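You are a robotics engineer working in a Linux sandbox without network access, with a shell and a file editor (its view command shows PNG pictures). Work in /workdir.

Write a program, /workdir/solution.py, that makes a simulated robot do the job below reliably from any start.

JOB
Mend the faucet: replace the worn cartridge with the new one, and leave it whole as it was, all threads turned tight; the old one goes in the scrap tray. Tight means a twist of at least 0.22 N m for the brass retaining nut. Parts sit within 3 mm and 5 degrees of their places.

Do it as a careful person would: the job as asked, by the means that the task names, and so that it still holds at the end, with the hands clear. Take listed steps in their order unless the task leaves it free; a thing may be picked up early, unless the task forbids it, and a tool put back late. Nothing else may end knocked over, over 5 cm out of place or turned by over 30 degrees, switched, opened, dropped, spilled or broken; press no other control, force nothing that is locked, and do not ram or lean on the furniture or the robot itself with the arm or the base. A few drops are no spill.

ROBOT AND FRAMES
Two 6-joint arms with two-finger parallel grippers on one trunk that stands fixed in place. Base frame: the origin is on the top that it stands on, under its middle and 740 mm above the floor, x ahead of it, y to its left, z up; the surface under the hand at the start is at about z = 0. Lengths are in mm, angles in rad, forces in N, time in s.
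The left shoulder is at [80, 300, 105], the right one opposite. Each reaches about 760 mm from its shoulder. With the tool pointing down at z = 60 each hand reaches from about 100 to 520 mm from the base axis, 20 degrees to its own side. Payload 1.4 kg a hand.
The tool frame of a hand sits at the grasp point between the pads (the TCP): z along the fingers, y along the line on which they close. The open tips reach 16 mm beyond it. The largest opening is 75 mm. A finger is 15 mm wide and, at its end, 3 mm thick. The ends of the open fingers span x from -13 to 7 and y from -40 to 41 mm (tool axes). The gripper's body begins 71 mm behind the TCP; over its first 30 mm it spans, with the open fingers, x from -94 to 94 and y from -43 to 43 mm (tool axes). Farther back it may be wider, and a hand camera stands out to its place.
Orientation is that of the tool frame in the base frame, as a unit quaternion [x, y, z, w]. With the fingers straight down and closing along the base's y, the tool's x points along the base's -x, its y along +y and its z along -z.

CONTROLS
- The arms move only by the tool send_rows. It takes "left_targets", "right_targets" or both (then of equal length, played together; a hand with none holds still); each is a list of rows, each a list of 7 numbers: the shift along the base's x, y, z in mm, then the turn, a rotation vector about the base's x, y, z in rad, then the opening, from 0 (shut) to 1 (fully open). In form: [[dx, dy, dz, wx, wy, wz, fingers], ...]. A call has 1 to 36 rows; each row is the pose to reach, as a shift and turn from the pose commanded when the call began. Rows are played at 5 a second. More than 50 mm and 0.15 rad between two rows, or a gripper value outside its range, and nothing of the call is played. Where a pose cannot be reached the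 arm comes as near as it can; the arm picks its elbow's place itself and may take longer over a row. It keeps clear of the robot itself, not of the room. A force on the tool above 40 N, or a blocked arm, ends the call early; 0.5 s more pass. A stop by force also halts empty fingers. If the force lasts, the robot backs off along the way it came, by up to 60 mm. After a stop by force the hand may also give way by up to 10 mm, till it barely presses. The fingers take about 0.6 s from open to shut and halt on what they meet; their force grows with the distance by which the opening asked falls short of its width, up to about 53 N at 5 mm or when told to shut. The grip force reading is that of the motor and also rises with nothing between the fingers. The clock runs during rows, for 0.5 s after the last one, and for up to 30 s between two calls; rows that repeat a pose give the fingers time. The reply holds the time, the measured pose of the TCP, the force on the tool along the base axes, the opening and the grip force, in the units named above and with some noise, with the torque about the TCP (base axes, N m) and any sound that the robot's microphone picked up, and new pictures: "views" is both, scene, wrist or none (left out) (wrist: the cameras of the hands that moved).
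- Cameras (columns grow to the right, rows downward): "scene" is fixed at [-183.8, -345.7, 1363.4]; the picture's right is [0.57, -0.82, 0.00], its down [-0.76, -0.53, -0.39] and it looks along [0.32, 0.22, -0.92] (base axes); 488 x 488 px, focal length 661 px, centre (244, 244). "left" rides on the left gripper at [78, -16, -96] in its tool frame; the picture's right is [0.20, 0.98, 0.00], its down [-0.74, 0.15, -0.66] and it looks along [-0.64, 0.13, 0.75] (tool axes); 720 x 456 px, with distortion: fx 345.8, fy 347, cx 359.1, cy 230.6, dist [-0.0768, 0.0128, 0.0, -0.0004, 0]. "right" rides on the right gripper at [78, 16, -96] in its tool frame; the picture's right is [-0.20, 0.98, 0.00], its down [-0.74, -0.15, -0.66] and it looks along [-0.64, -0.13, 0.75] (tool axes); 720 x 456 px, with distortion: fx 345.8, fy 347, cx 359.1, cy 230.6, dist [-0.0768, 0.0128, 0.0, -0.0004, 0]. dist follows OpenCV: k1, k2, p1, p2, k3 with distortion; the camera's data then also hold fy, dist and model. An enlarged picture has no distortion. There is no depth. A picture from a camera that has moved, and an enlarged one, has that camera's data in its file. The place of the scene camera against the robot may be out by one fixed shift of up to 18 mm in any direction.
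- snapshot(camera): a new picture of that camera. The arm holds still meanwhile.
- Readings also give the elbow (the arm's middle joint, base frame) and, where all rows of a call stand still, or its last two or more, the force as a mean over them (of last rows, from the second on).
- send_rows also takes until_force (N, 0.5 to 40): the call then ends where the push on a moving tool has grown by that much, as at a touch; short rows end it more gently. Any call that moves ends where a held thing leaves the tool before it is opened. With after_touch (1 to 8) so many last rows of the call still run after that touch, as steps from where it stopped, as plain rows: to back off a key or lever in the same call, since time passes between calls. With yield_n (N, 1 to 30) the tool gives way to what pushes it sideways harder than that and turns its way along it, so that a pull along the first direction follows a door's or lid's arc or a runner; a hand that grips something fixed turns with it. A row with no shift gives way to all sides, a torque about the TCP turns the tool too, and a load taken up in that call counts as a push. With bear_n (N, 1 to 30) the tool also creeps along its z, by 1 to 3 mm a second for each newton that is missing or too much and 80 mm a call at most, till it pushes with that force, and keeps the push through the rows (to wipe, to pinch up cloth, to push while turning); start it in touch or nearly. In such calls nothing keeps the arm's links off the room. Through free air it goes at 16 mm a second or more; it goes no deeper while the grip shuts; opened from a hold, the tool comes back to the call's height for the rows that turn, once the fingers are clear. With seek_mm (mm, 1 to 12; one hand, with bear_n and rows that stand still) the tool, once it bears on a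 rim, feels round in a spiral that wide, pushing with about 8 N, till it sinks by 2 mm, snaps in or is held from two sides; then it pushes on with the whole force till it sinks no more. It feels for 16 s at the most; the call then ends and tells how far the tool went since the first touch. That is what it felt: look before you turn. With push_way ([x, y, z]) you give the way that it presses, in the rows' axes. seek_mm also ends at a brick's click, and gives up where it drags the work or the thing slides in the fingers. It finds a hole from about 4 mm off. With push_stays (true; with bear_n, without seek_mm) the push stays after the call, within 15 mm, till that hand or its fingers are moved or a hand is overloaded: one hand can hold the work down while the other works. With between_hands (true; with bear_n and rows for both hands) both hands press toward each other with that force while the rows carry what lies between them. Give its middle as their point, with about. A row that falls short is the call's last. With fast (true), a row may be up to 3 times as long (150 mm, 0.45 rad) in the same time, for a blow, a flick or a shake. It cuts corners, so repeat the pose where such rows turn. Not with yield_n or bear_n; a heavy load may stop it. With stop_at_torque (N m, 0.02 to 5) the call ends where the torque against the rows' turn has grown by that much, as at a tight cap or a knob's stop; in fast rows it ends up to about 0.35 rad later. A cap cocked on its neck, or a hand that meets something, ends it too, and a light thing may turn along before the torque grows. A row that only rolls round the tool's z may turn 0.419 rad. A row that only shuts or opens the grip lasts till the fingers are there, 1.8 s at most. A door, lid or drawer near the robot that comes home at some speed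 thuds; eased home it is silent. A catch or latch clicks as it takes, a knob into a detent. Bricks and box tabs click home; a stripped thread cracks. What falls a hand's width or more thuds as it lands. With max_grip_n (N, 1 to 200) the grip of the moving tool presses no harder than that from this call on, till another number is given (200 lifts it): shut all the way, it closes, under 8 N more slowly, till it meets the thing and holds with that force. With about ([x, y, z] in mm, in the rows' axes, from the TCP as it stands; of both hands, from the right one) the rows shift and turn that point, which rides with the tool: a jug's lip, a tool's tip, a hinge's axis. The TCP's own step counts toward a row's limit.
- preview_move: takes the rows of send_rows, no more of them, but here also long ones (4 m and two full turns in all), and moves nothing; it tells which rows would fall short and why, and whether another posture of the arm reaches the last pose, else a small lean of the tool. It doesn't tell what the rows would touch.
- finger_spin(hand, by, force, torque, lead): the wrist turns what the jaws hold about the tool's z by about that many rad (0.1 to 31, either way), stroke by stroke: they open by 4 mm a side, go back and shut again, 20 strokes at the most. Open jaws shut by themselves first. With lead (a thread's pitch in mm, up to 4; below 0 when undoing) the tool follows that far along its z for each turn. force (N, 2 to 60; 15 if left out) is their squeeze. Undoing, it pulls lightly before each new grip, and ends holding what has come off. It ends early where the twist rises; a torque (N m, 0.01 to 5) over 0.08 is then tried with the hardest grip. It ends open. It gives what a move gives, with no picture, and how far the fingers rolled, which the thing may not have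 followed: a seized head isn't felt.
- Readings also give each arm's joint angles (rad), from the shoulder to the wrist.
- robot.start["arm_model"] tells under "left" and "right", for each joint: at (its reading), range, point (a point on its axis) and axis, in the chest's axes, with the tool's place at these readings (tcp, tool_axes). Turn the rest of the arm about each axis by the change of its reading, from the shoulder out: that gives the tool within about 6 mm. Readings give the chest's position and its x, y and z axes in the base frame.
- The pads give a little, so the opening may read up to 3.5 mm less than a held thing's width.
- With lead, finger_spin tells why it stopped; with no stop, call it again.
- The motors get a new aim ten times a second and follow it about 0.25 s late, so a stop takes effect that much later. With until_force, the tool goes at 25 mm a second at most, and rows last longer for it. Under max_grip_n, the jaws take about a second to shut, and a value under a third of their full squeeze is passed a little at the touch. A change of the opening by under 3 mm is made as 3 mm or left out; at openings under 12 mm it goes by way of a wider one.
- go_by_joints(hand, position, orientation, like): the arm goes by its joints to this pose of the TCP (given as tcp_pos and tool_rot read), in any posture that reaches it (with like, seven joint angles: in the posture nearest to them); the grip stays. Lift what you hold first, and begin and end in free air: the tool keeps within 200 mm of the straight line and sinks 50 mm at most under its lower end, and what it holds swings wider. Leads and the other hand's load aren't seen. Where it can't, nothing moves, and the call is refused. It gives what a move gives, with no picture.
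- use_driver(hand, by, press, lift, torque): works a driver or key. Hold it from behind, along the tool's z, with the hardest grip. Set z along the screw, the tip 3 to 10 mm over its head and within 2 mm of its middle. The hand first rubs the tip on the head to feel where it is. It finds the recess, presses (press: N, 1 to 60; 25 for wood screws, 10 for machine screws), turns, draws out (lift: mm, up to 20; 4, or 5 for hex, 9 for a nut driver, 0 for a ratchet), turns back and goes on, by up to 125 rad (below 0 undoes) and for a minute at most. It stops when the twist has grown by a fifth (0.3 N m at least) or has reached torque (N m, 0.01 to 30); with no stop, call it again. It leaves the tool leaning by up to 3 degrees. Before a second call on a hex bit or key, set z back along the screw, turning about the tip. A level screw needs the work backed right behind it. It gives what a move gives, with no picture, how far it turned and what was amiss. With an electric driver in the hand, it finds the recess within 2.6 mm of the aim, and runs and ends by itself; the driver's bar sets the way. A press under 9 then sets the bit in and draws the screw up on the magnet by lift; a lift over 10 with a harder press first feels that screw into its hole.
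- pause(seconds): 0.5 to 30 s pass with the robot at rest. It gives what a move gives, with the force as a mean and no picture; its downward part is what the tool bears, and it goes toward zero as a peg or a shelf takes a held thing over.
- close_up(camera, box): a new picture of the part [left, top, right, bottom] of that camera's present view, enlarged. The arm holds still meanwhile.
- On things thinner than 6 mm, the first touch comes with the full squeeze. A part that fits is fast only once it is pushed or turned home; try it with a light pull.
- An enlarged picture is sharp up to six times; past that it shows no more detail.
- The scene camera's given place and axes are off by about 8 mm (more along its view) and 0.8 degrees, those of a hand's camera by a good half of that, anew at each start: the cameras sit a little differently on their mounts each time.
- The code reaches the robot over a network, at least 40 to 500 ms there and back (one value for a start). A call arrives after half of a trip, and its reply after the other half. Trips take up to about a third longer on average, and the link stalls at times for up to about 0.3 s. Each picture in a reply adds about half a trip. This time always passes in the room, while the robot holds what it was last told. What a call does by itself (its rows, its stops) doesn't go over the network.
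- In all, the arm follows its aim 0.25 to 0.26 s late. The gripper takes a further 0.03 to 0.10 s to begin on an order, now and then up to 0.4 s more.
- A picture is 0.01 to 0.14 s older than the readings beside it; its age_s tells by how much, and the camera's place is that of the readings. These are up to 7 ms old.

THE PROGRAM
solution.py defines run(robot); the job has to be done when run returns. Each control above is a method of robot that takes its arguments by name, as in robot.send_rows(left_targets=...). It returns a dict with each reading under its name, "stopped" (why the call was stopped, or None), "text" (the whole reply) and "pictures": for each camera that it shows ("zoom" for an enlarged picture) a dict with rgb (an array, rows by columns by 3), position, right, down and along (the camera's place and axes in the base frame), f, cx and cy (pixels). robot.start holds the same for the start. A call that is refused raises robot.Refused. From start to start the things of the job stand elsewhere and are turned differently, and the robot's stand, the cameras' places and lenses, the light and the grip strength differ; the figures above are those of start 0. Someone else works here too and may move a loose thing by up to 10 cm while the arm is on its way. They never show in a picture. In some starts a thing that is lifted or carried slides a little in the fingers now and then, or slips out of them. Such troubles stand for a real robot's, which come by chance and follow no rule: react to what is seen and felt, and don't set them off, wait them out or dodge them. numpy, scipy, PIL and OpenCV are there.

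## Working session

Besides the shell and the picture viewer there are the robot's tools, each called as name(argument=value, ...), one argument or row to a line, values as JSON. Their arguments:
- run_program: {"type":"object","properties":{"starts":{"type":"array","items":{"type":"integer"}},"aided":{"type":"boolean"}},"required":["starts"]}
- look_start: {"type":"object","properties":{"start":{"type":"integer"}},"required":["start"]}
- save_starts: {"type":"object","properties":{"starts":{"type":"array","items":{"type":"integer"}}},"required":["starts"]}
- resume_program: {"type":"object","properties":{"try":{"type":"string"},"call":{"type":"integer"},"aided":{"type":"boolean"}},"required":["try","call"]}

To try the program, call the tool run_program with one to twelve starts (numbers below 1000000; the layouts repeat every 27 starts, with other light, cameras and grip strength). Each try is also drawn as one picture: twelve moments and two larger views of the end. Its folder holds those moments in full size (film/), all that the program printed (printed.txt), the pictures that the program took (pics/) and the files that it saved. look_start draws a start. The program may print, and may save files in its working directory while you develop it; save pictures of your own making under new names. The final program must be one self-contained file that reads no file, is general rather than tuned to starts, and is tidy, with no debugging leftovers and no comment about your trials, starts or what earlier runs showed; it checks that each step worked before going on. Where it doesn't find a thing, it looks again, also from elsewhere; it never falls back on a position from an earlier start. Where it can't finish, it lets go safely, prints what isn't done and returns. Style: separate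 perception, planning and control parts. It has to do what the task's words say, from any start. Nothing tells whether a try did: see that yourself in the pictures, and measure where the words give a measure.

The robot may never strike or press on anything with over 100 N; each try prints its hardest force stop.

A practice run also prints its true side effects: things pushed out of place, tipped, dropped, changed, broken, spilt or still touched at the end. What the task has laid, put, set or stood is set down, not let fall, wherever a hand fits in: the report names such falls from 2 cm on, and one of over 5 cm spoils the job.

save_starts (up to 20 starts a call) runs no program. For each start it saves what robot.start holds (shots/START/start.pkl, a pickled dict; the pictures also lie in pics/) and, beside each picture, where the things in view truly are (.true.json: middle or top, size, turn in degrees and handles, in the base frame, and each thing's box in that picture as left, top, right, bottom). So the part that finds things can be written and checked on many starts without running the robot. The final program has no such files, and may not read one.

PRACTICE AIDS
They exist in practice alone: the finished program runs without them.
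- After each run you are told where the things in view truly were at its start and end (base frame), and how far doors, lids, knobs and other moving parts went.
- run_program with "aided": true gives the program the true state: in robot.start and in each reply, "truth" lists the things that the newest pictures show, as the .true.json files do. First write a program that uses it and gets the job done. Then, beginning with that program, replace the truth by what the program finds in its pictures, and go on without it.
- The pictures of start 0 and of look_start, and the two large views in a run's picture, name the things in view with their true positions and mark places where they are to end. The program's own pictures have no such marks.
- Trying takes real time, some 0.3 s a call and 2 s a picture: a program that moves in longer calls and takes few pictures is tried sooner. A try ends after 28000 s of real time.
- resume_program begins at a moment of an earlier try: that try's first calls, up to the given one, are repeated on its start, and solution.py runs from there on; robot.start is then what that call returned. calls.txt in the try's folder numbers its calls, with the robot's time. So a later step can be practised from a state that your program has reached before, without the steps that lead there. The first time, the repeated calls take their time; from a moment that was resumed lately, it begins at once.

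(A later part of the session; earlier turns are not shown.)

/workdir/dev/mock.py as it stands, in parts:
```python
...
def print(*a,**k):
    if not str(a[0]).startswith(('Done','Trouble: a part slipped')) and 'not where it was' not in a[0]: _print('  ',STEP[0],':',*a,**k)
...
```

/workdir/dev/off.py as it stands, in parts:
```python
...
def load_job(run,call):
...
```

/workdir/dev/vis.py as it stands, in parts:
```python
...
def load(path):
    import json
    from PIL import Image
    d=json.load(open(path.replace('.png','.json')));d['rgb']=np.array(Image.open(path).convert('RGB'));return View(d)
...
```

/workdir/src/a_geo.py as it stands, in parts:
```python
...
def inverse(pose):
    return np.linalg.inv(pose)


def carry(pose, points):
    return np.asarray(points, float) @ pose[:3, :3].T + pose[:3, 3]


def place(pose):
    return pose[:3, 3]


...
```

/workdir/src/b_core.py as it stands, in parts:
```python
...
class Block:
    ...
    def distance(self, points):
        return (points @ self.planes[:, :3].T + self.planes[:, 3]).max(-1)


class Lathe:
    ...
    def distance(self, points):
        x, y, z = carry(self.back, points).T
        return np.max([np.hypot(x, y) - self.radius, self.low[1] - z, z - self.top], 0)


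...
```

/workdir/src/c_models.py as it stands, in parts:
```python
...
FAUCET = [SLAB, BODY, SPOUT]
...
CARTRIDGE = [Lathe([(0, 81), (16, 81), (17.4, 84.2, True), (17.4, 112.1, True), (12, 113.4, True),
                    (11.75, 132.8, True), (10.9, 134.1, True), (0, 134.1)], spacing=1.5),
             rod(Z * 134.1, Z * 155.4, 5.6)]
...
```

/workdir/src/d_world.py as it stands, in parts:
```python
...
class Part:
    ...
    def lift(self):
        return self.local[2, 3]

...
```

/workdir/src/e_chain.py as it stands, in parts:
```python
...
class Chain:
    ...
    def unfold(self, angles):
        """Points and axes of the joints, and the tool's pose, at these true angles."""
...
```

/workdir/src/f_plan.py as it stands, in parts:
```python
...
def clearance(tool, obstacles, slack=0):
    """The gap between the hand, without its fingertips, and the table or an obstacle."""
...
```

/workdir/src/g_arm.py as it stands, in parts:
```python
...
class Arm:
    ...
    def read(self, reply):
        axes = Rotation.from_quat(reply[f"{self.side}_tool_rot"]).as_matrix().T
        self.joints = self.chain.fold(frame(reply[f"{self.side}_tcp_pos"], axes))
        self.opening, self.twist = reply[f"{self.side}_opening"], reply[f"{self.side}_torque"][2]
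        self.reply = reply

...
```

```bash
cd /workdir; sed -n 206,236p runs/042_start64/log.txt | cut -c1-260; python3 - <<'EOF'
import pickle,numpy as np
np.set_printoptions(precision=2,suppress=True,linewidth=200)
L=pickle.load(open('runs/042_start64/log.pkl','rb'))
for n,name,r in L['calls']:
    if 271<=n<=278 and 'right_tcp_pos' in r: print(n,name,r['t'],r['right_tcp_pos'],r['right_tool_rot'],r['right_joint angles'],r['right_elbow'],r['right_ft_force'],r['right_opening'],'L',r['left_tcp_pos'])
EOF
grep -l "leant\|blocked" runs/*/log.txt; grep -h "leant\|blocked" runs/*/log.txt | cut -c1-220
```

```text
259 t=524     slide z=157.2 push 0 [0.1 -1.3 -10.1 -0.7 0.8 -0.1] f [-1 -3 -8]
263 t=531     shut 31.4 31.2 55.2
264 t=538     stroke False lift 6.2 twist -0.07 open 31.2 [3.3 -0.3 1.6 -0.0 -0.9 -0.2]
265 t=540     slide z=158.0 push 0 [-0.5 -1.0 -9.6 -0.9 1.0 -0.1] f [-2 -3 -10]
269 t=547     shut 31.4 31.2 54.9
270 t=553     stroke False lift 7.0 twist -0.01 open 31.2 [3.5 -1.2 1.2 -0.2 -1.3 -0.4]
271 t=555     slide z=158.3 push 0 [0.1 -0.8 -1.9 -0.4 0.3 -0.0] f [-2 -1 -2]
271 t=555   lift_off take nut
272 t=558     slide z=197.4 push 0 [0.4 0.1 0.6 -0.1 0.0 -0.1] f [0 -0 -2]
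274 t=565     ! send_rows the right forearm leant on something, up to 17 N | stops so far: 1 | stopped in row 29 (right hand): the arm was blocked; the commanded pose is now the measured one
274 t=565 Trouble: stopped in row 29 (right hand): the arm was blocked; the commanded pose is now the measured one.
274 t=565   set_down nut [348 -416 5]
275 t=568     ! send_rows stops so far: 1
276 t=569     ! go_by_joints stops so far: 1
277 t=574     ! send_rows stops so far: 1
277 t=574     travel right [344 -415 65] [1.7 -1.6 -3.1 -0.2 -0.1 0.2]
279 t=574       fit NUT r10 0.82 [-2.1 0.1 0.3 -0.2 0.1 0.3]
279 t=574     see nut True [347.8 -417.9 47.1] tilt 1 T [363.0, -410.0, 45.0] yaw -59.0 tilt 0 z [33.0, 56.0]
280 t=577     ! send_rows stops so far: 1
280 t=577     slide z=34.8 push 0 [0.8 -0.4 -0.3 -0.1 0.2 0.0] f [0 -1 -0]
281 t=579     ! send_rows stops so far: 1
281 t=579     slide z=28.8 push 0 [-0.3 -0.3 -0.1 -0.0 -0.1 -0.1] f [1 0 2]
282 t=580     ! send_rows stops so far: 1
282 t=580     slide z=22.8 push 0 [0.5 0.7 5.4 -0.1 -0.0 0.0] f [-0 0 5]
283 t=582     ! send_rows stops so far: 1
284 t=583     ! send_rows stops so far: 1
285 t=585     ! send_rows stops so far: 1
285 t=585     slide z=78.9 push 0 [-0.2 -0.1 0.2 0.0 0.1 0.0] f [1 -0 -1]
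287 t=585       fit NUT r30 0.88 [-0.3 -0.5 1.4 -0.5 0.6 -0.4]
287 t=585     see nut True [348.2 -415.9 14.3] tilt 1 T [363.0, -409.0, 11.0] yaw -60.0 tilt 0 z [0.0, 22.0]
287 t=585   search right nut
271 send_rows 555.1 [300.6, -139.6, 159.0] [0.938, -0.346, 0.021, -0.027] [0.749, -0.024, 0.0, 1.721, 1.379, 1.585, -1.688] [70.1, -291.0, 369.0] [-1.5, -1.4, -2.4] 31.2 L [268.2, 415.8, 215.2]
272 send_rows 557.6 [299.8, -140.6, 201.0] [0.937, -0.347, 0.03, -0.044] [0.747, -0.031, 0.0, 1.562, 1.506, 1.585, -1.686] [69.0, -292.0, 368.9] [0.1, -0.5, -2.1] 31.2 L [268.2, 415.8, 215.2]
274 send_rows 564.9 [150.3, -195.6, 42.6] [-0.021, 0.978, 0.02, -0.208] [0.473, 0.033, 0.0, 2.288, 1.185, 1.356, 0.389] [86.0, -287.0, 369.0] [0.5, 0.8, -0.6] 31.2 L [268.2, 415.8, 215.2]
275 send_rows 568.0 [156.2, -176.9, 217.9] [-0.061, 0.982, 0.166, 0.073] [0.543, -0.501, 0.0, 1.84, 1.513, 1.347, 0.452] [-31.1, -355.1, 337.0] [0.8, -0.2, -3.2] 31.2 L [268.2, 415.8, 215.2]
276 go_by_joints 569.0 [159.0, -175.3, 219.3] [-0.06, 0.98, 0.172, 0.082] [0.536, -0.508, 0.0, 1.841, 1.497, 1.34, 0.45] [-32.9, -355.1, 336.1] [0.5, -0.2, -0.7] 31.2 L [268.1, 415.8, 215.2]
277 send_rows 573.9 [358.7, -414.4, 63.0] [0.239, 0.971, -0.001, 0.022] [-0.382, 0.33, 0.0, 1.681, 1.087, 1.567, 0.103] [158.0, -339.0, 355.0] [1.0, 0.0, 0.1] 31.2 L [268.2, 415.8, 215.2]
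runs/029_start27/log.txt
runs/029_start34/log.txt
runs/032_start47/log.txt
runs/042_start64/log.txt
runs/042_start78/log.txt
46 t=78     ! send_rows right hand out of reach, approached as far as the arm can: row 1 (row 1: the arm would meet the other arm; short by 8.0 mm and 0.035 rad) | the left wrist leant on something, up to 5 N
47 t=79     ! send_rows the left wrist leant on something, up to 4 N
50 t=82     ! send_rows the left wrist leant on something, up to 4 N
51 t=85     ! send_rows the left wrist leant on something, up to 4 N
62 t=101     ! send_rows right hand out of reach, approached as far as the arm can: row 1 (row 1: the arm would meet the other arm; short by 8.0 mm and 0.035 rad) | the left wrist leant on something, up to 5 N
63 t=102     ! send_rows the left wrist leant on something, up to 5 N
64 t=102     ! send_rows the left wrist leant on something, up to 5 N
65 t=104     ! send_rows the left wrist leant on something, up to 5 N
66 t=104     ! send_rows the left wrist leant on something, up to 5 N
67 t=106     ! send_rows the left wrist leant on something, up to 5 N
68 t=107     ! send_rows left hand out of reach, approached as far as the arm can: row 1 (row 1: the arm would meet the other arm; short by 35.0 mm and 0.122 rad) | the left wrist leant on something, up to 5 N
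168 t=298     ! send_rows the right forearm leant on something, up to 143 N | hardest press of base, trunk or arm so far: 142 N | stops so far: 1 | stopped in row 28 (right hand): the arm was blocked (forearm on somethin
168 t=298 Trouble: stopped in row 28 (right hand): the arm was blocked (forearm on something outside); the commanded pose is now the measured one.
169 t=299     ! send_rows the right forearm leant on something, up to 35 N | hardest press of base, trunk or arm so far: 142 N | stops so far: 2 | stopped in row 3 (right hand): the arm was blocked; the commanded pose is
169 t=299 Stopped: stopped in row 3 (right hand): the arm was blocked; the commanded pose is now the measured one. Not done: unscrew the nut, put the worn cartridge in the tray, put the new cartridge in, seat the new car
70 t=110     ! send_rows the right forearm leant on something, up to 8 N
71 t=113     ! send_rows the right forearm leant on something, up to 8 N
72 t=117     ! send_rows the right forearm leant on something, up to 10 N
73 t=120     ! send_rows the right forearm leant on something, up to 8 N
74 t=128     ! send_rows the right forearm leant on something, up to 8 N
274 t=565     ! send_rows the right forearm leant on something, up to 17 N | stops so far: 1 | stopped in row 29 (right hand): the arm was blocked; the commanded pose is now the measured one
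274 t=565 Trouble: stopped in row 29 (right hand): the arm was blocked; the commanded pose is now the measured one.
237 t=428     ! send_rows the right forearm leant on something, up to 5 N
```

View /workdir/runs/042_start64/film.png

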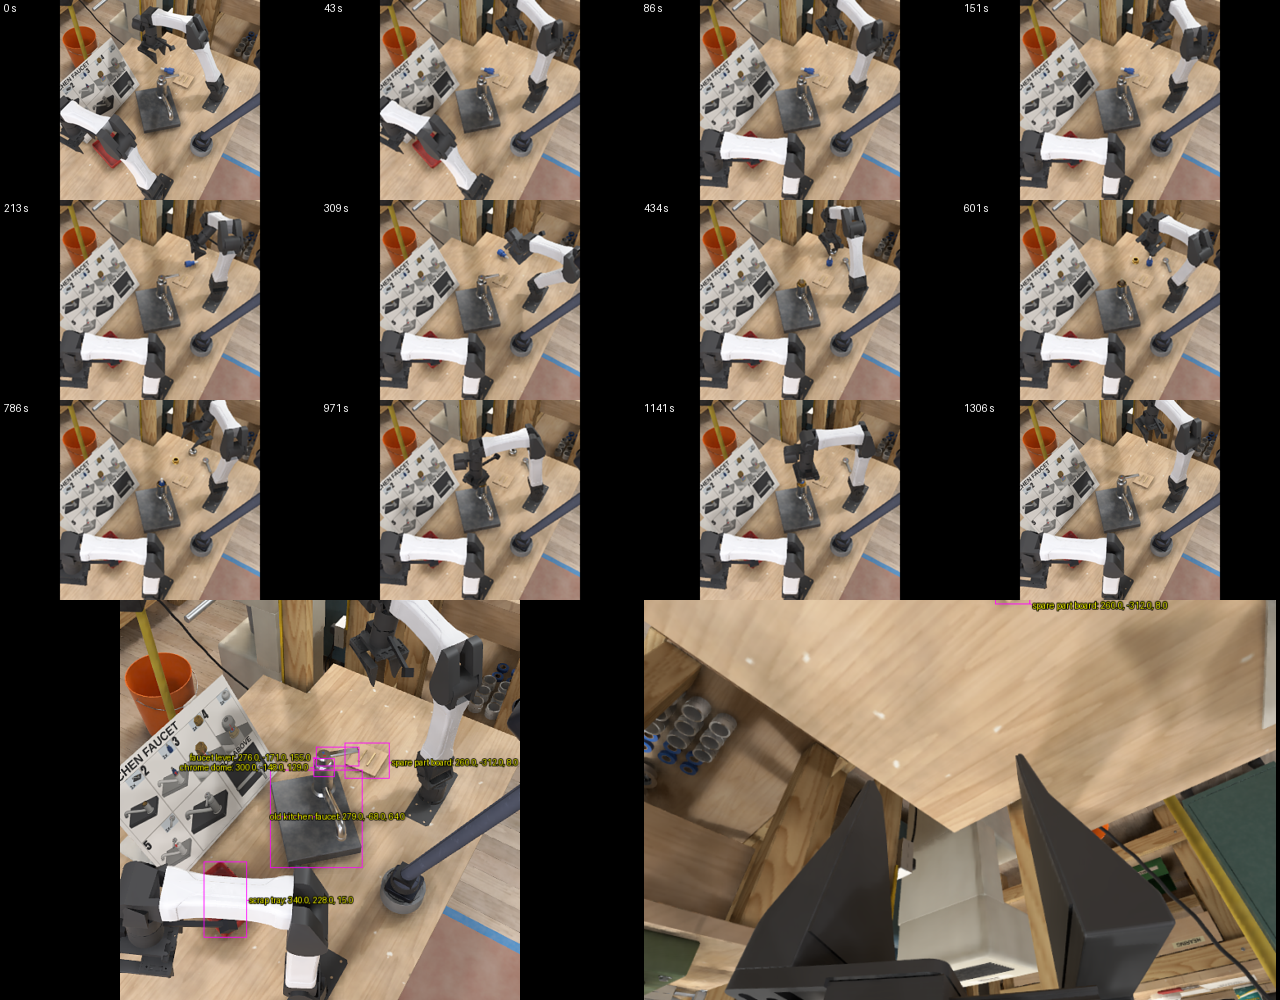

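```bash
cd /workdir; cat > dev/t88.py <<'EOF'
exec(open('/workdir/dev/off.py').read())
for run,calls in (('042_start64',[274]),('042_start78',[237,238])):
    L=pickle.load(open(f'runs/{run}/log.pkl','rb'))
    for call in calls:
        job=load_job(run,call);w=job.world;a=job.arms[0]
        r=[c[2] for c in L['calls'] if c[0]==call][0]
        if 'right_tool_rot' not in r: continue
        a.read(r);P=a.chain.unfold(a.joints+a.chain.offsets)[0]
        print(run,call,place(a.pose),a.pose[:3,2],place(w.faucet.pose),[(p.name,p.lift.round()) for p in w.parts if p.carrier is w.faucet])
        pts=np.array([P[2]*.25+P[3]*.75,P[3],(P[3]+P[4])/2,P[4],P[5]]);print(pts)
        for solids,pose in [(FAUCET,w.faucet.pose),(CARTRIDGE,w.faucet.pose)]: print(np.min([s.distance(carry(inverse(pose),pts)) for s in solids],0))
        print('hand',clearance(a.pose,[(FAUCET+CARTRIDGE,w.faucet.pose)]))
EOF
python3 dev/t88.py; for s in 57 62 70 72 74 76 78; do echo == $s; grep -n "TESTDROP\|Trouble\|BARRED\|identify\|Stopped\|leant\|ROUGH" runs/042_start$s/log.txt | cut -c1-150 | head -14; done
```

```text
042_start64 274 [ 144.5  -201.6    47.98] [-0.45  0.01 -0.89] [ 292.92 -151.2     0.25] [('nut', np.float64(0.0)), ('worn cartridge', np.float64(0.0))]
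[[ 237.31 -213.82  274.9 ]
 [ 286.53 -189.88  243.59]
 [ 289.02 -188.73  201.75]
 [ 291.5  -187.57  159.91]
 [ 243.08 -202.94  144.72]]
[153.41 122.    80.15  38.3   40.26]
[119.51  88.1   46.25  25.7   54.01]
hand 2.555197214704677
042_start78 237 [375.41 -73.13  64.3 ] [-0.2   0.78 -0.59] [ 179.12 -162.96   -0.16] []
[[ 367.21 -237.88  234.35]
 [ 419.82 -227.21  201.27]
 [ 436.92 -223.75  163.15]
 [ 454.02 -220.29  125.02]
 [ 408.43 -200.5   106.48]]
[172.38 170.41 132.25 143.78  98.62]
[186.13 232.56 248.12 263.9  215.35]
hand 29.812634782927525
042_start78 238 [375.82 -73.92  64.6 ] [-0.19  0.78 -0.59] [ 179.12 -162.96   -0.16] []
[[ 367.43 -238.52  234.75]
 [ 420.14 -227.95  201.79]
 [ 437.21 -224.53  163.65]
 [ 454.29 -221.12  125.51]
 [ 408.72 -201.26  106.97]]
[172.83 170.92 132.75 144.02  98.9 ]
[186.58 233.06 248.59 264.33 215.77]
hand 30.24122058513835
== 57
45:75 t=164     identify [71, 74] [383 -252 18] 0.78 [390 -220 15] tilt 91 T [387.0, -229.0, 17.0] yaw -4.0 tilt 90 z [-5.0, 40.0]
188:239 t=478   TESTDROP worn cartridge [320 254 158]
189:241 t=481 Trouble: a part was let slip.
195:253 t=504     identify [249, 252] [288 244 18] 0.76 [285 216 31] tilt 80 T [293.0, 220.0, 28.0] yaw 99.0 tilt 79 z [1.0, 54.0]
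== 62
45:75 t=165     identify [71, 74] [278 -206 18] 0.78 [277 -201 47] tilt 11 T [273.0, -197.0, 38.0] yaw -149.0 tilt 10 z [-4.0, 80.0]
144:191 t=402   TESTDROP worn cartridge [312 359 157]
146:193 t=406 Trouble: a part was let slip.
152:205 t=424     identify [201, 204] [352 336 18] 0.75 [358 319 29] tilt 79 T [358.0, 315.0, 28.0] yaw -152.0 tilt 77 z [1.0, 56.0]
== 70
41:71 t=129     identify [67, 70] [267 -150 18] 0.76 [276 -139 47] tilt 10 T [264.0, -145.0, 38.0] yaw 135.0 tilt 10 z [-4.0, 80.0]
57:83 t=150   TESTDROP lever [172 -368 43]
58:85 t=154 Trouble: a part was let slip.
64:97 t=166     identify [93, 96] [165 -343 18] 0.82 [165 -337 23] tilt 10 T [175.0, -311.0, 9.0] yaw 162.0 tilt 10 z [-12.0, 29.0]
328:395 t=643     BARRED right [165 -340 24] [-0.10 0.11 -0.99]
330:396 t=643     BARRED right [165 -342 25] [-0.02 0.32 -0.95]
333:398 t=652 Trouble: a pose is out of reach.
== 72
41:71 t=137     identify [67, 70] [325 -362 18] 0.78 [322 -358 41] tilt 9 T [321.0, -342.0, 38.0] yaw -115.0 tilt 10 z [-4.0, 80.0]
144:191 t=357   TESTDROP worn cartridge [347 331 157]
145:193 t=360 Trouble: a part was let slip.
151:205 t=376     identify [201, 204] [322 302 18] 0.74 [313 279 28] tilt 78 T [299.0, 284.0, 28.0] yaw -28.0 tilt 78 z [0.0, 56.0]
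165:218 t=400 Trouble: a part slipped from the fingers.
171:232 t=422     identify [228, 231] [322 -355 18] 0.79 [317 -353 44] tilt 10 T [313.0, -339.0, 38.0] yaw -116.0 tilt 10 z [-4.0, 80.0]
== 74
45:75 t=164     identify [71, 74] [315 -309 18] 0.75 [316 -282 16] tilt 91 T [310.0, -289.0, 17.0] yaw 180.0 tilt 90 z [0.0, 34.0]
158:206 t=416   TESTDROP nut [184 -321 44]
159:208 t=419 Trouble: a part was let slip.
165:220 t=440     identify [216, 219] [182 -336 18] 0.84 [164 -333 15] tilt 2 T [170.0, -330.0, 11.0] yaw -166.0 tilt 0 z [0.0, 22.0]
== 76
45:75 t=136     identify [71, 74] [314 -260 18] 0.79 [306 -255 42] tilt 10 T [321.0, -239.0, 38.0] yaw -116.0 tilt 10 z [-4.0, 80.0]
169:223 t=376   TESTDROP new cartridge [190 -325 84]
170:225 t=378 Trouble: a part was let slip.
176:237 t=391     identify [233, 236] [182 -314 18] 0.75 [190 -300 49] tilt 11 T [200.0, -297.0, 38.0] yaw 167.0 tilt 10 z [-4.0, 80.0]
== 78
45:75 t=140     identify [71, 74] [367 -309 18] 0.81 [366 -313 42] tilt 10 T [368.0, -309.0, 38.0] yaw 40.0 tilt 10 z [-4.0, 80.0]
145:196 t=350   TESTDROP worn cartridge [182 299 85]
146:198 t=353 Trouble: a part was let slip.
152:210 t=370     identify [206, 209] [159 309 18] 0.53 [155 279 42] tilt 9 T [175.0, 261.0, 18.0] yaw 27.0 tilt 90 z [-6.0, 41.0]
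156:218 t=388     identify [214, 217] [167 275 18] 0.77 [171 255 19] tilt 91 T [175.0, 261.0, 18.0] yaw 27.0 tilt 90 z [-6.0, 41.0]
174:237 t=428     ! send_rows the right forearm leant on something, up to 5 N
```

```bash
cd /workdir && ls && wc -l src/*.py && cat dev/cfg.json && cat dev/build.sh && cat dev/sub.py
```

```text
__pycache__
bak
dev
m0.png
m1.png
m2.png
mont.py
pics
runs
shots
solution.py
src
start0
v.png
   123 src/a_geo.py
   298 src/b_core.py
    62 src/c_models.py
   199 src/d_find.py
   290 src/d_world.py
    86 src/e_chain.py
   337 src/f_plan.py
   217 src/g_arm.py
   586 src/h_job.py
  2198 total
{"modes": [[148.0, 75.0, "leave"], [237.0, -115.0, "reset"], [156.0, -62.0, "reset"], [204.0, 35.0, "reset"], [225.0, -93.0, "nut"], [301.0, -148.0, "nut"], [229.0, -43.0, "dome"], [239.0, 10.0, "dome"], [172.0, -33.0, "lever"], [131.0, 58.0, "lever"], [225.0, -16.0, "new cartridge"], [182.0, -162.0, "worn cartridge"]]}#!/bin/bash
cd /workdir; cat src/[a-h]_*.py "$@" > solution.py; python3 -m py_compile solution.py && wc -l solution.py
def sub(path, old, new):
    path='/workdir/src/'+path
    s=open(path).read(); assert s.count(old)==1,(path,old,s.count(old)); open(path,'w').write(s.replace(old,new))
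```

```bash
cd /workdir && cat src/f_plan.py
```

```text
PAD = np.array([0.0, 0.0, 10.0])     # where the pads take hold, in the tool frame
HAND_BALLS = np.array([(x, side * y, z, radius) for side in (1, -1) for x, y, z, radius in [
    (82, 16, -104, 26), (0, 0, -110, 45), (0, 0, -180, 45), (0, 42, -54, 12), (-58, 42, -56, 12),
    (-45, 18, -88, 18), (-77, 18, -88, 18), (-92, 30, -73, 3), (92, 35, -84, 3)]])
FINGER_POINTS = [(x, y, z) for xs, y, z in [((-7, 7), 3, 15), ((-17, 7), 5, 2), ((-28, -10, 7), 8, -12),
                                            ((-42, -17, 7), 15, -28), ((-56, -25, 7), 22, -45)] for x in xs]
TRAVEL_HEIGHT = 215
# From where the left arm looks the table over: its azimuth, and how the hand is turned from that, in degrees.
STATIONS = [(80, -90), *((azimuth, 90) for azimuth in range(60, -61, -20)), (-60, 110), (-55, -90)]
WORK_DEPTH = 450    # farther ahead than this, the hand comes near what stands behind the work
SLACKS = 0, 9, 17   # mm by which the hand's generous balls are shrunk: as a rule, and where nothing else will do
PLAY = 28           # mm by which the fingers open wider than a part


class Grip:
    """A way to hold a part: the pads' pose in the part's frame, the width between them,
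    and by how much that may turn out otherwise."""

    def __init__(self, pads, width, leeway=2.5):
        self.tool, self.width, self.leeway = pads @ shift(-PAD), width, leeway


def upright_grips(part, leans=(0, 4, 8, 12, 16, 20, 25, 30, 35, 40)):
    return [Grip(hand_pose(Z * (part.tips + 5 * np.cos(lean) + 7.5 * abs(np.sin(lean))), facing, lean), part.width)
            for lean in np.multiply(leans, DEG) for facing in part.facings]


def tipping_grips(part):
    """Grips on a lying cartridge's neck that also suit it standing."""
    return [Grip(hand_pose(Z * 127.5, facing, -54 * DEG), part.width) for facing in ALL_ROUND]


def waist_grips(part):
    """Grips from the side or from beneath, for a part that has fallen over."""
    height, width = part.waist
    return [Grip(hand_pose(Z * height, facing, sign * lean), width)
            for lean in np.arange(60, 151, 15) * DEG for sign in (1, -1) for facing in ALL_ROUND]


def rough_grips(part):
    """Grips from above on a part, however it lies. They serve to shift it to a roomier place."""
    points, grips = carry(part.pose, np.vstack([solid.edges(1000 * X)[:, :3] for solid in part.solids])), []
    holds = [(Z * part.waist[0], 56), *part.handles]
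    for (hold, widest), facing, lean in itertools.product(holds, ALL_ROUND, (0, 0.25, 0.5, -0.25, -0.5, -0.7)):
        pads = hand_pose(carry(part.pose, hold), facing, lean)
        pads[2, 3] = max(pads[2, 3], points[:, 2].min() + 7)
        x, y, _ = np.abs(carry(inverse(pads), points)).T
        if (width := 2 * y[x < 14].max()) < widest:
            grips.append(Grip(inverse(part.pose) @ pads, width, width - 10))
    return grips


def obstacles_for(world, part=None):
    robot = [([POLE], HOME)] + [([PEDESTAL], shift(chain.base)) for chain in world.chains]
    tray = [] if world.tray is None else [(TRAY, world.tray)]
    return robot + tray + [([NOZZLE], world.faucet.pose)] + world.bodies(without=[part])


def clearance(tool, obstacles, slack=0):
    """The gap between the hand, without its fingertips, and the table or an obstacle."""
    centres = carry(tool, HAND_BALLS[:, :3])
    gaps = [centres[:, 2]]
    for solids, pose in obstacles:
        local = carry(inverse(pose), centres)
        gaps += [solid.distance(local) for solid in solids]
    return (np.min(gaps, 0) - np.maximum(HAND_BALLS[:, 3] - slack, 0)).min()


def finger_clearance(tool, opening, obstacles):
    """The gap between the open fingers and an obstacle."""
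    points = carry(tool, [(x, side * (opening / 2 + y), z) for side in (1, -1) for x, y, z in FINGER_POINTS])
    return min(solid.distance(carry(inverse(pose), points)).min() for solids, pose in obstacles for solid in solids)


def is_roomy(tool, obstacles):
    """Whether the wide open hand is well clear of everything, and can swing round beside the robot's post."""
    return (np.hypot(*carry(tool, -100 * Z)[:2]) > 160 and clearance(tool, obstacles) > 25
            and finger_clearance(tool, 75, obstacles) > 25)


def overreach(tool):
    """How far the hand stands out beyond the depth of the work."""
    return max(np.max(carry(tool, HAND_BALLS[:, :3])[:, 0] + HAND_BALLS[:, 3]) - WORK_DEPTH, 0)


def strain(chain, tool, obstacles, slack=0):
    """How awkward it is to go straight up from this pose; infinite where it cannot be done."""
    tools, lean = [tool, raised(tool, 30)], np.arccos(np.clip(-tool[2, 2], -1, 1))
    if lean > 1 or abs(tool[2, 1]) > 0.2 or (margin := min(map(chain.margin, tools))) < 0.06:
        return np.inf
    if (gap := min(clearance(each, obstacles, slack) for each in tools)) < 5:
        return np.inf
    return (0.5 * lean + 0.1 * abs(chain.joints_for(tool)[5]) + 2 * max(0.12 - margin, 0)
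            + 0.01 * max(25 - gap, 0) + 0.01 * overreach(tool))


def finger_room(part, grip, obstacles):
    """How wide the fingers open to take a part, and the gap that this leaves them to it and to its neighbours."""
    ways = []
    for play in (PLAY, 18, 11):
        opening = min(grip.width + play, 75)
        ways.append((opening, min(finger_clearance(part.pose @ grip.tool, opening, obstacles), play / 2 - 2)))
        if ways[-1][1] > 5 or isinstance(part.carrier, Faucet):
            break
    return best_of(ways)


def taking_strain(world, chain, part, grip, slack):
    """The strain of taking a part where it is, where the open fingers need room too."""
    tool, obstacles = part.pose @ grip.tool, obstacles_for(world, part)
    cost = strain(chain, tool, obstacles, slack)
    if part.carrier is world.table and np.isfinite(cost):
        cost += 0.08 * max(6 - finger_room(part, grip, obstacles)[1], 0)
    return cost


def free_places(world, chain, part, rest):
    """Poses of the part on bare table near the arm; the roomy ones, and those handy for its next use, first."""
    x, y = GRID[..., 0], np.abs(GRID[..., 1])
    free = ~world.table.taken & (x < WORK_DEPTH)
    for other in world.parts:
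        if other.carrier is world.table and other is not part:
            for solid in other.solids:
                free &= np.linalg.norm((GRID - carry(other.pose, solid.middle))[..., :2], axis=2) > 36
    room = CELL * cv2.distanceTransform(np.pad(free, 1).astype(np.uint8), cv2.DIST_L2, 5)[1:-1, 1:-1]
    _, patches = cv2.connectedComponents((room > 12).astype(np.uint8))
    ahead = (np.abs(GRID - chain.base - 220 * X) < (100, 130, 1)).all(-1)
    out = np.linalg.norm(GRID - chain.base, axis=2)
    usable = np.isin(patches, patches[ahead & (room > 12)]) & (room > 30) & (out > 170) & (out < 390)
    usable &= (np.hypot(x, y) > 210) & (x > 130)
    use = place(world.tray if part is world.worn else world.faucet.pose)
    user = min((each.base for each in world.chains), key=lambda base: np.linalg.norm(base - use))
    score = np.minimum(room, 60) - 0.15 * np.abs(np.linalg.norm(GRID - user, axis=2) - 250)
    score -= 0.1 * np.maximum(y - 420, 0) + 0.2 * np.maximum(np.abs(x - 260) - 70, 0)
    score[~usable] = -np.inf
    poses = []
    while len(poses) < 100 and np.isfinite(score.max()):
        spot = GRID[np.unravel_index(score.argmax(), score.shape)]
        score[np.linalg.norm(GRID - spot, axis=2) < 40] = -np.inf
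        for pose in turns_of(shift(spot), ALL_ROUND):
            cells = (carry(pose @ rest, [solid.middle for solid in part.solids]) - GRID[0, 0])[:, :2] / CELL
            if sample(room, cells[None]).min() > 26:
                poses.append(pose @ rest)
    return poses


class Move:
    """An arm takes a part by a grip, to bring it to a goal or, without one, to the other hand."""

    def __init__(self, cost, chain, grip, goal=None):
        self.cost, self.chain, self.grip, self.goal = cost, chain, grip, goal


def takes_of(world, part, grips, slack):
    """The ways for either arm to take a part by one of the grips, the easiest first.
    A grip like one that has failed comes late, and is left out once it has failed twice."""
    takes = []
    for grip in grips:
        failures = sum(are_alike(part.pose @ grip.tool, tool) for tool in part.tried)
        if failures < 2:
            takes += [Move(taking_strain(world, chain, part, grip, slack) + failures, chain, grip)
                      for chain in world.chains]
    return sorted((take for take in takes if np.isfinite(take.cost)), key=lambda take: take.cost)


def easiest_move(world, part, takes, goals_of):
    """The easiest move from one of the takes to one of `goals_of(chain)`, or None."""
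    obstacles, best, goals = obstacles_for(world, part), Move(np.inf, None, None), {}
    for take in takes:
        if take.cost >= best.cost:
            break
        if take.chain not in goals:
            goals[take.chain] = goals_of(take.chain)
        for rank, goal in enumerate(goals[take.chain]):
            cost = take.cost + strain(take.chain, goal @ take.grip.tool, obstacles) + 0.001 * rank
            if cost < best.cost:
                best = Move(cost, take.chain, take.grip, goal)
    return best if best.chain else None


def plan_move(world, part, goals, barred):
    """The next move with a part: to one of the goals if that can be done, else to a better place or stance.
    It is unlike the barred moves. None if the part is out of reach."""
    obstacles, upright, backward = obstacles_for(world, part), upright_grips(part), upright_grips(part, (-15, -28))

    def open_takes(grips, slack):
        return [take for take in takes_of(world, part, grips, slack) if not any(
            take.chain is move.chain and are_alike(take.grip.tool, move.grip.tool, 0.2) for move in barred)]

    def suits(chain, grip, pose):
        return np.isfinite(strain(chain, pose @ grip.tool, obstacles))

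    def standing(chain):
        places = free_places(world, chain, part, part.rest)
        onward = [(each, grip) for each in world.chains for grip in upright
                  if any(suits(each, grip, goal) for goal in goals)]
        return [pose for pose in places if not onward or any(suits(*way, pose) for way in onward)]

    def lying(chain):
        places = free_places(world, chain, part, shift(17 * Z) @ turn(Y * np.pi / 2) @ shift(-110 * Z))
        return [pose for pose in places if any(suits(chain, grip, pose) and chain.margin(pose @ grip.tool) > 0.25
                                               for grip in tipping_grips(part))]

    def as_it_is(chain):
        return free_places(world, chain, part, shift(22 * Z - part.bulk) @ part.pose)

    options = []
    if tilt_of(part.pose) < 1.2:
        options += [(upright, lambda chain: goals), (upright, standing), (backward, standing)]
    if isinstance(part, Cartridge):
        options += [(tipping_grips(part), standing), (waist_grips(part), lying)]
    for slack in SLACKS:
        for grips, goals_of in options:
            if move := easiest_move(world, part, open_takes(grips, slack), goals_of):
                return move
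        takes = open_takes(waist_grips(part), slack)
        takes.sort(key=lambda take: take.cost - 0.1 * min(taking_over(part, take.grip.tool)[0], 8))
        for take in takes[:12]:
            if plan_hand_over(world, part, take.grip.tool, take.chain):
                return take
        if slack and (move := easiest_move(world, part, open_takes(rough_grips(part), slack), as_it_is)):
            return move
    return None


def taking_over(part, held):
    """The widest gap that a hand can keep from one that holds a part, and the grips from the top that keep it."""
    shut, opened = ([(fingers(part.waist[1] + play), held)] for play in (0, PLAY))

    def gap(grip):
        centres = [carry(tool, HAND_BALLS[:, :3]) for tool in (held, grip.tool)]
        bodies = np.linalg.norm(centres[0][:, None] - centres[1], axis=2) - HAND_BALLS[:, 3] - HAND_BALLS[:, 3:]
        return min(finger_clearance(grip.tool, grip.width + PLAY, shut),
                   finger_clearance(grip.tool, grip.width, shut + opened), bodies.min() / 5)

    grips = upright_grips(part, leans=[0])
    gaps = np.array([gap(grip) for grip in grips])
    return gaps.max(), list(itertools.compress(grips, gaps > min(gaps.max() - 1, 8)))


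def plan_hand_over(world, part, held, giver):
    """Where an arm whose tool is at `held` on a part holds it up, and the other arm's grip; or None."""
    taker = next(chain for chain in world.chains if chain is not giver)
    obstacles, grips, best, way = obstacles_for(world, part), taking_over(part, held)[1], 0.12, None

    def ease(chain, tool):
        margin = min(chain.margin(tool), chain.margin(tool @ shift(-90 * Z)))
        return min(margin, clearance(tool, obstacles) / 100) if margin > best else margin

    spots = itertools.product((240, 310), (-60, 0, 60), (280,))
    for spot, swing, slope, roll in itertools.product(spots, (60, 90, 120), (30, 60, 75, 90, 120), ALL_ROUND):
        pose = turn(Z * np.sign(taker.base[1]) * swing * DEG) @ turn(Y * slope * DEG) @ turn(Z * roll)
        pose = shift(spot) @ pose @ shift(-part.solids[0].middle)
        giving = ease(giver, pose @ held)
        for grip in grips if giving > best else ():
            if (both := min(giving, ease(taker, pose @ grip.tool))) > best:
                best, way = both, (pose, grip)
    return way


def turning_pose(part, facing):
    """The hand straight above a part on the faucet, to turn it."""
    return hand_pose(carry(part.pose, Z * (part.tips + 5.5)), facing) @ shift(-PAD)


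def turning_range(chain, part, obstacles):
    """The widest range of facings through which the hand can turn a part on the faucet."""
    facings = chain.outward(part.middle) + np.arange(-105, 106, 5) * DEG
    tight = [clearance(turning_pose(part, facing), obstacles) < 12 for facing in facings]
    blocked = [-1, *np.flatnonzero(tight), len(facings)]
    widest = np.argmax(np.diff(blocked))
    if blocked[widest + 1] - blocked[widest] < 15:
        raise Trouble(f"there is no room to turn the {part.name}")
    return facings[blocked[widest] + 1], facings[blocked[widest + 1] - 1]


def way_up(chain, pose):
    """Poses from this one straight up into the free air above everything. Close to the arm's foot they bend outward."""
    rise, out = max(TRAVEL_HEIGHT - pose[2, 3], 0), (place(pose) - chain.base) * (1, 1, 0)
    away = unit(out) * max(165 - np.linalg.norm(out), 0)
    shares = np.linspace(0, 1, int(np.ceil(rise / 35)) + 1)
    return [shift(Z * rise * share + away * share ** 2) @ pose for share in shares]


def way_across(chain, *ends):
    """Poses to pass between two poses in the free air, so that the hand neither sinks nor meets the robot's post."""
    def way(*poses):
        joints = [chain.joints_for(chain.within_reach(pose)) for pose in poses]
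        return [chain.pose_at(each) for each in np.linspace(*joints, 8)]

    outer, corners = np.sign(chain.base[1]), []
    if min(clearance(pose, [([POLE], HOME)]) for pose in way(*ends)) < 10:
        corners = [turn(Z * max(-outer * chain.outward(place(end)) - 0.8, 0) * outer, chain.base) @ end for end in ends]
    low = [way_up(chain, pose)[-1] for pose in way(*corners or ends)[1:-1] if pose[2, 3] < TRAVEL_HEIGHT - 6]
    return corners[:1] + low + corners[1:]


def route(chain, start, goal):
    """Poses that lead from one pose to another by way of the free air above everything."""
    up, down = way_up(chain, start), way_up(chain, goal)[::-1]
    return up[1:] + way_across(chain, up[-1], down[0]) + down


def viewpoints(world, chain, eye, point, stations, reaches):
    """Two poses that the arm `reaches`, from which a camera at `eye` on the hand sees a point from different sides.
    They are aimed at the point, or else taken from the stations."""
    obstacles, poses = obstacles_for(world), [station.tool for station in stations if station.shows(point)]
    tangent, hand = heading(chain.outward(point) - np.pi / 2), [*fingers(75), HOUSING]
    for facing, lean, out, rise in itertools.product(ALL_ROUND, (0, -0.2, -0.4), (0, 0.25, 0.5), (60, 85, 130, 190)):
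        pose = turn(tangent * out) @ hand_pose(0, facing, lean)
        back = carry(pose, eye)
        pose = shift(point + back * rise / back[2]) @ pose
        if 130 < pose[2, 3] < 250 and chain.margin(pose) > 0.05 and is_roomy(pose, obstacles):
            poses.append(pose)

    def cost(pose):
        around, back = point + 15 * np.array([X + Z, Y + Z, Z - X, Z - Y]), unit(carry(pose, eye) - point)
        askance = 1 - back @ unit(pose[:3, :3] @ eye)
        return (hidden_by([*obstacles, (hand, pose)], around, carry(pose, eye)).mean() + 3 * abs(back[2] - 0.8)
                + 4 * askance + 0.01 * overreach(pose))

    def cheapest(prices, otherwise=None):
        return next((poses[i] for i in np.argsort(prices)[:30] if reaches(poses[i])), otherwise)

    costs = np.array([cost(pose) for pose in poses])
    if (first := cheapest(costs)) is None:
        return []
    apart = [min(np.linalg.norm(turn_between(carry(pose, eye) - point, carry(first, eye) - point)), 1)
             for pose in poses]
    return [first, cheapest(costs - 2 * np.array(apart), first)]


def overview_pose(chain, azimuth, out, swivel):
    """The hand high up with its camera looking down on the table beside it."""
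    return hand_pose(chain.base + out * heading(azimuth) + 225 * Z, azimuth + swivel, -25 * DEG)
```

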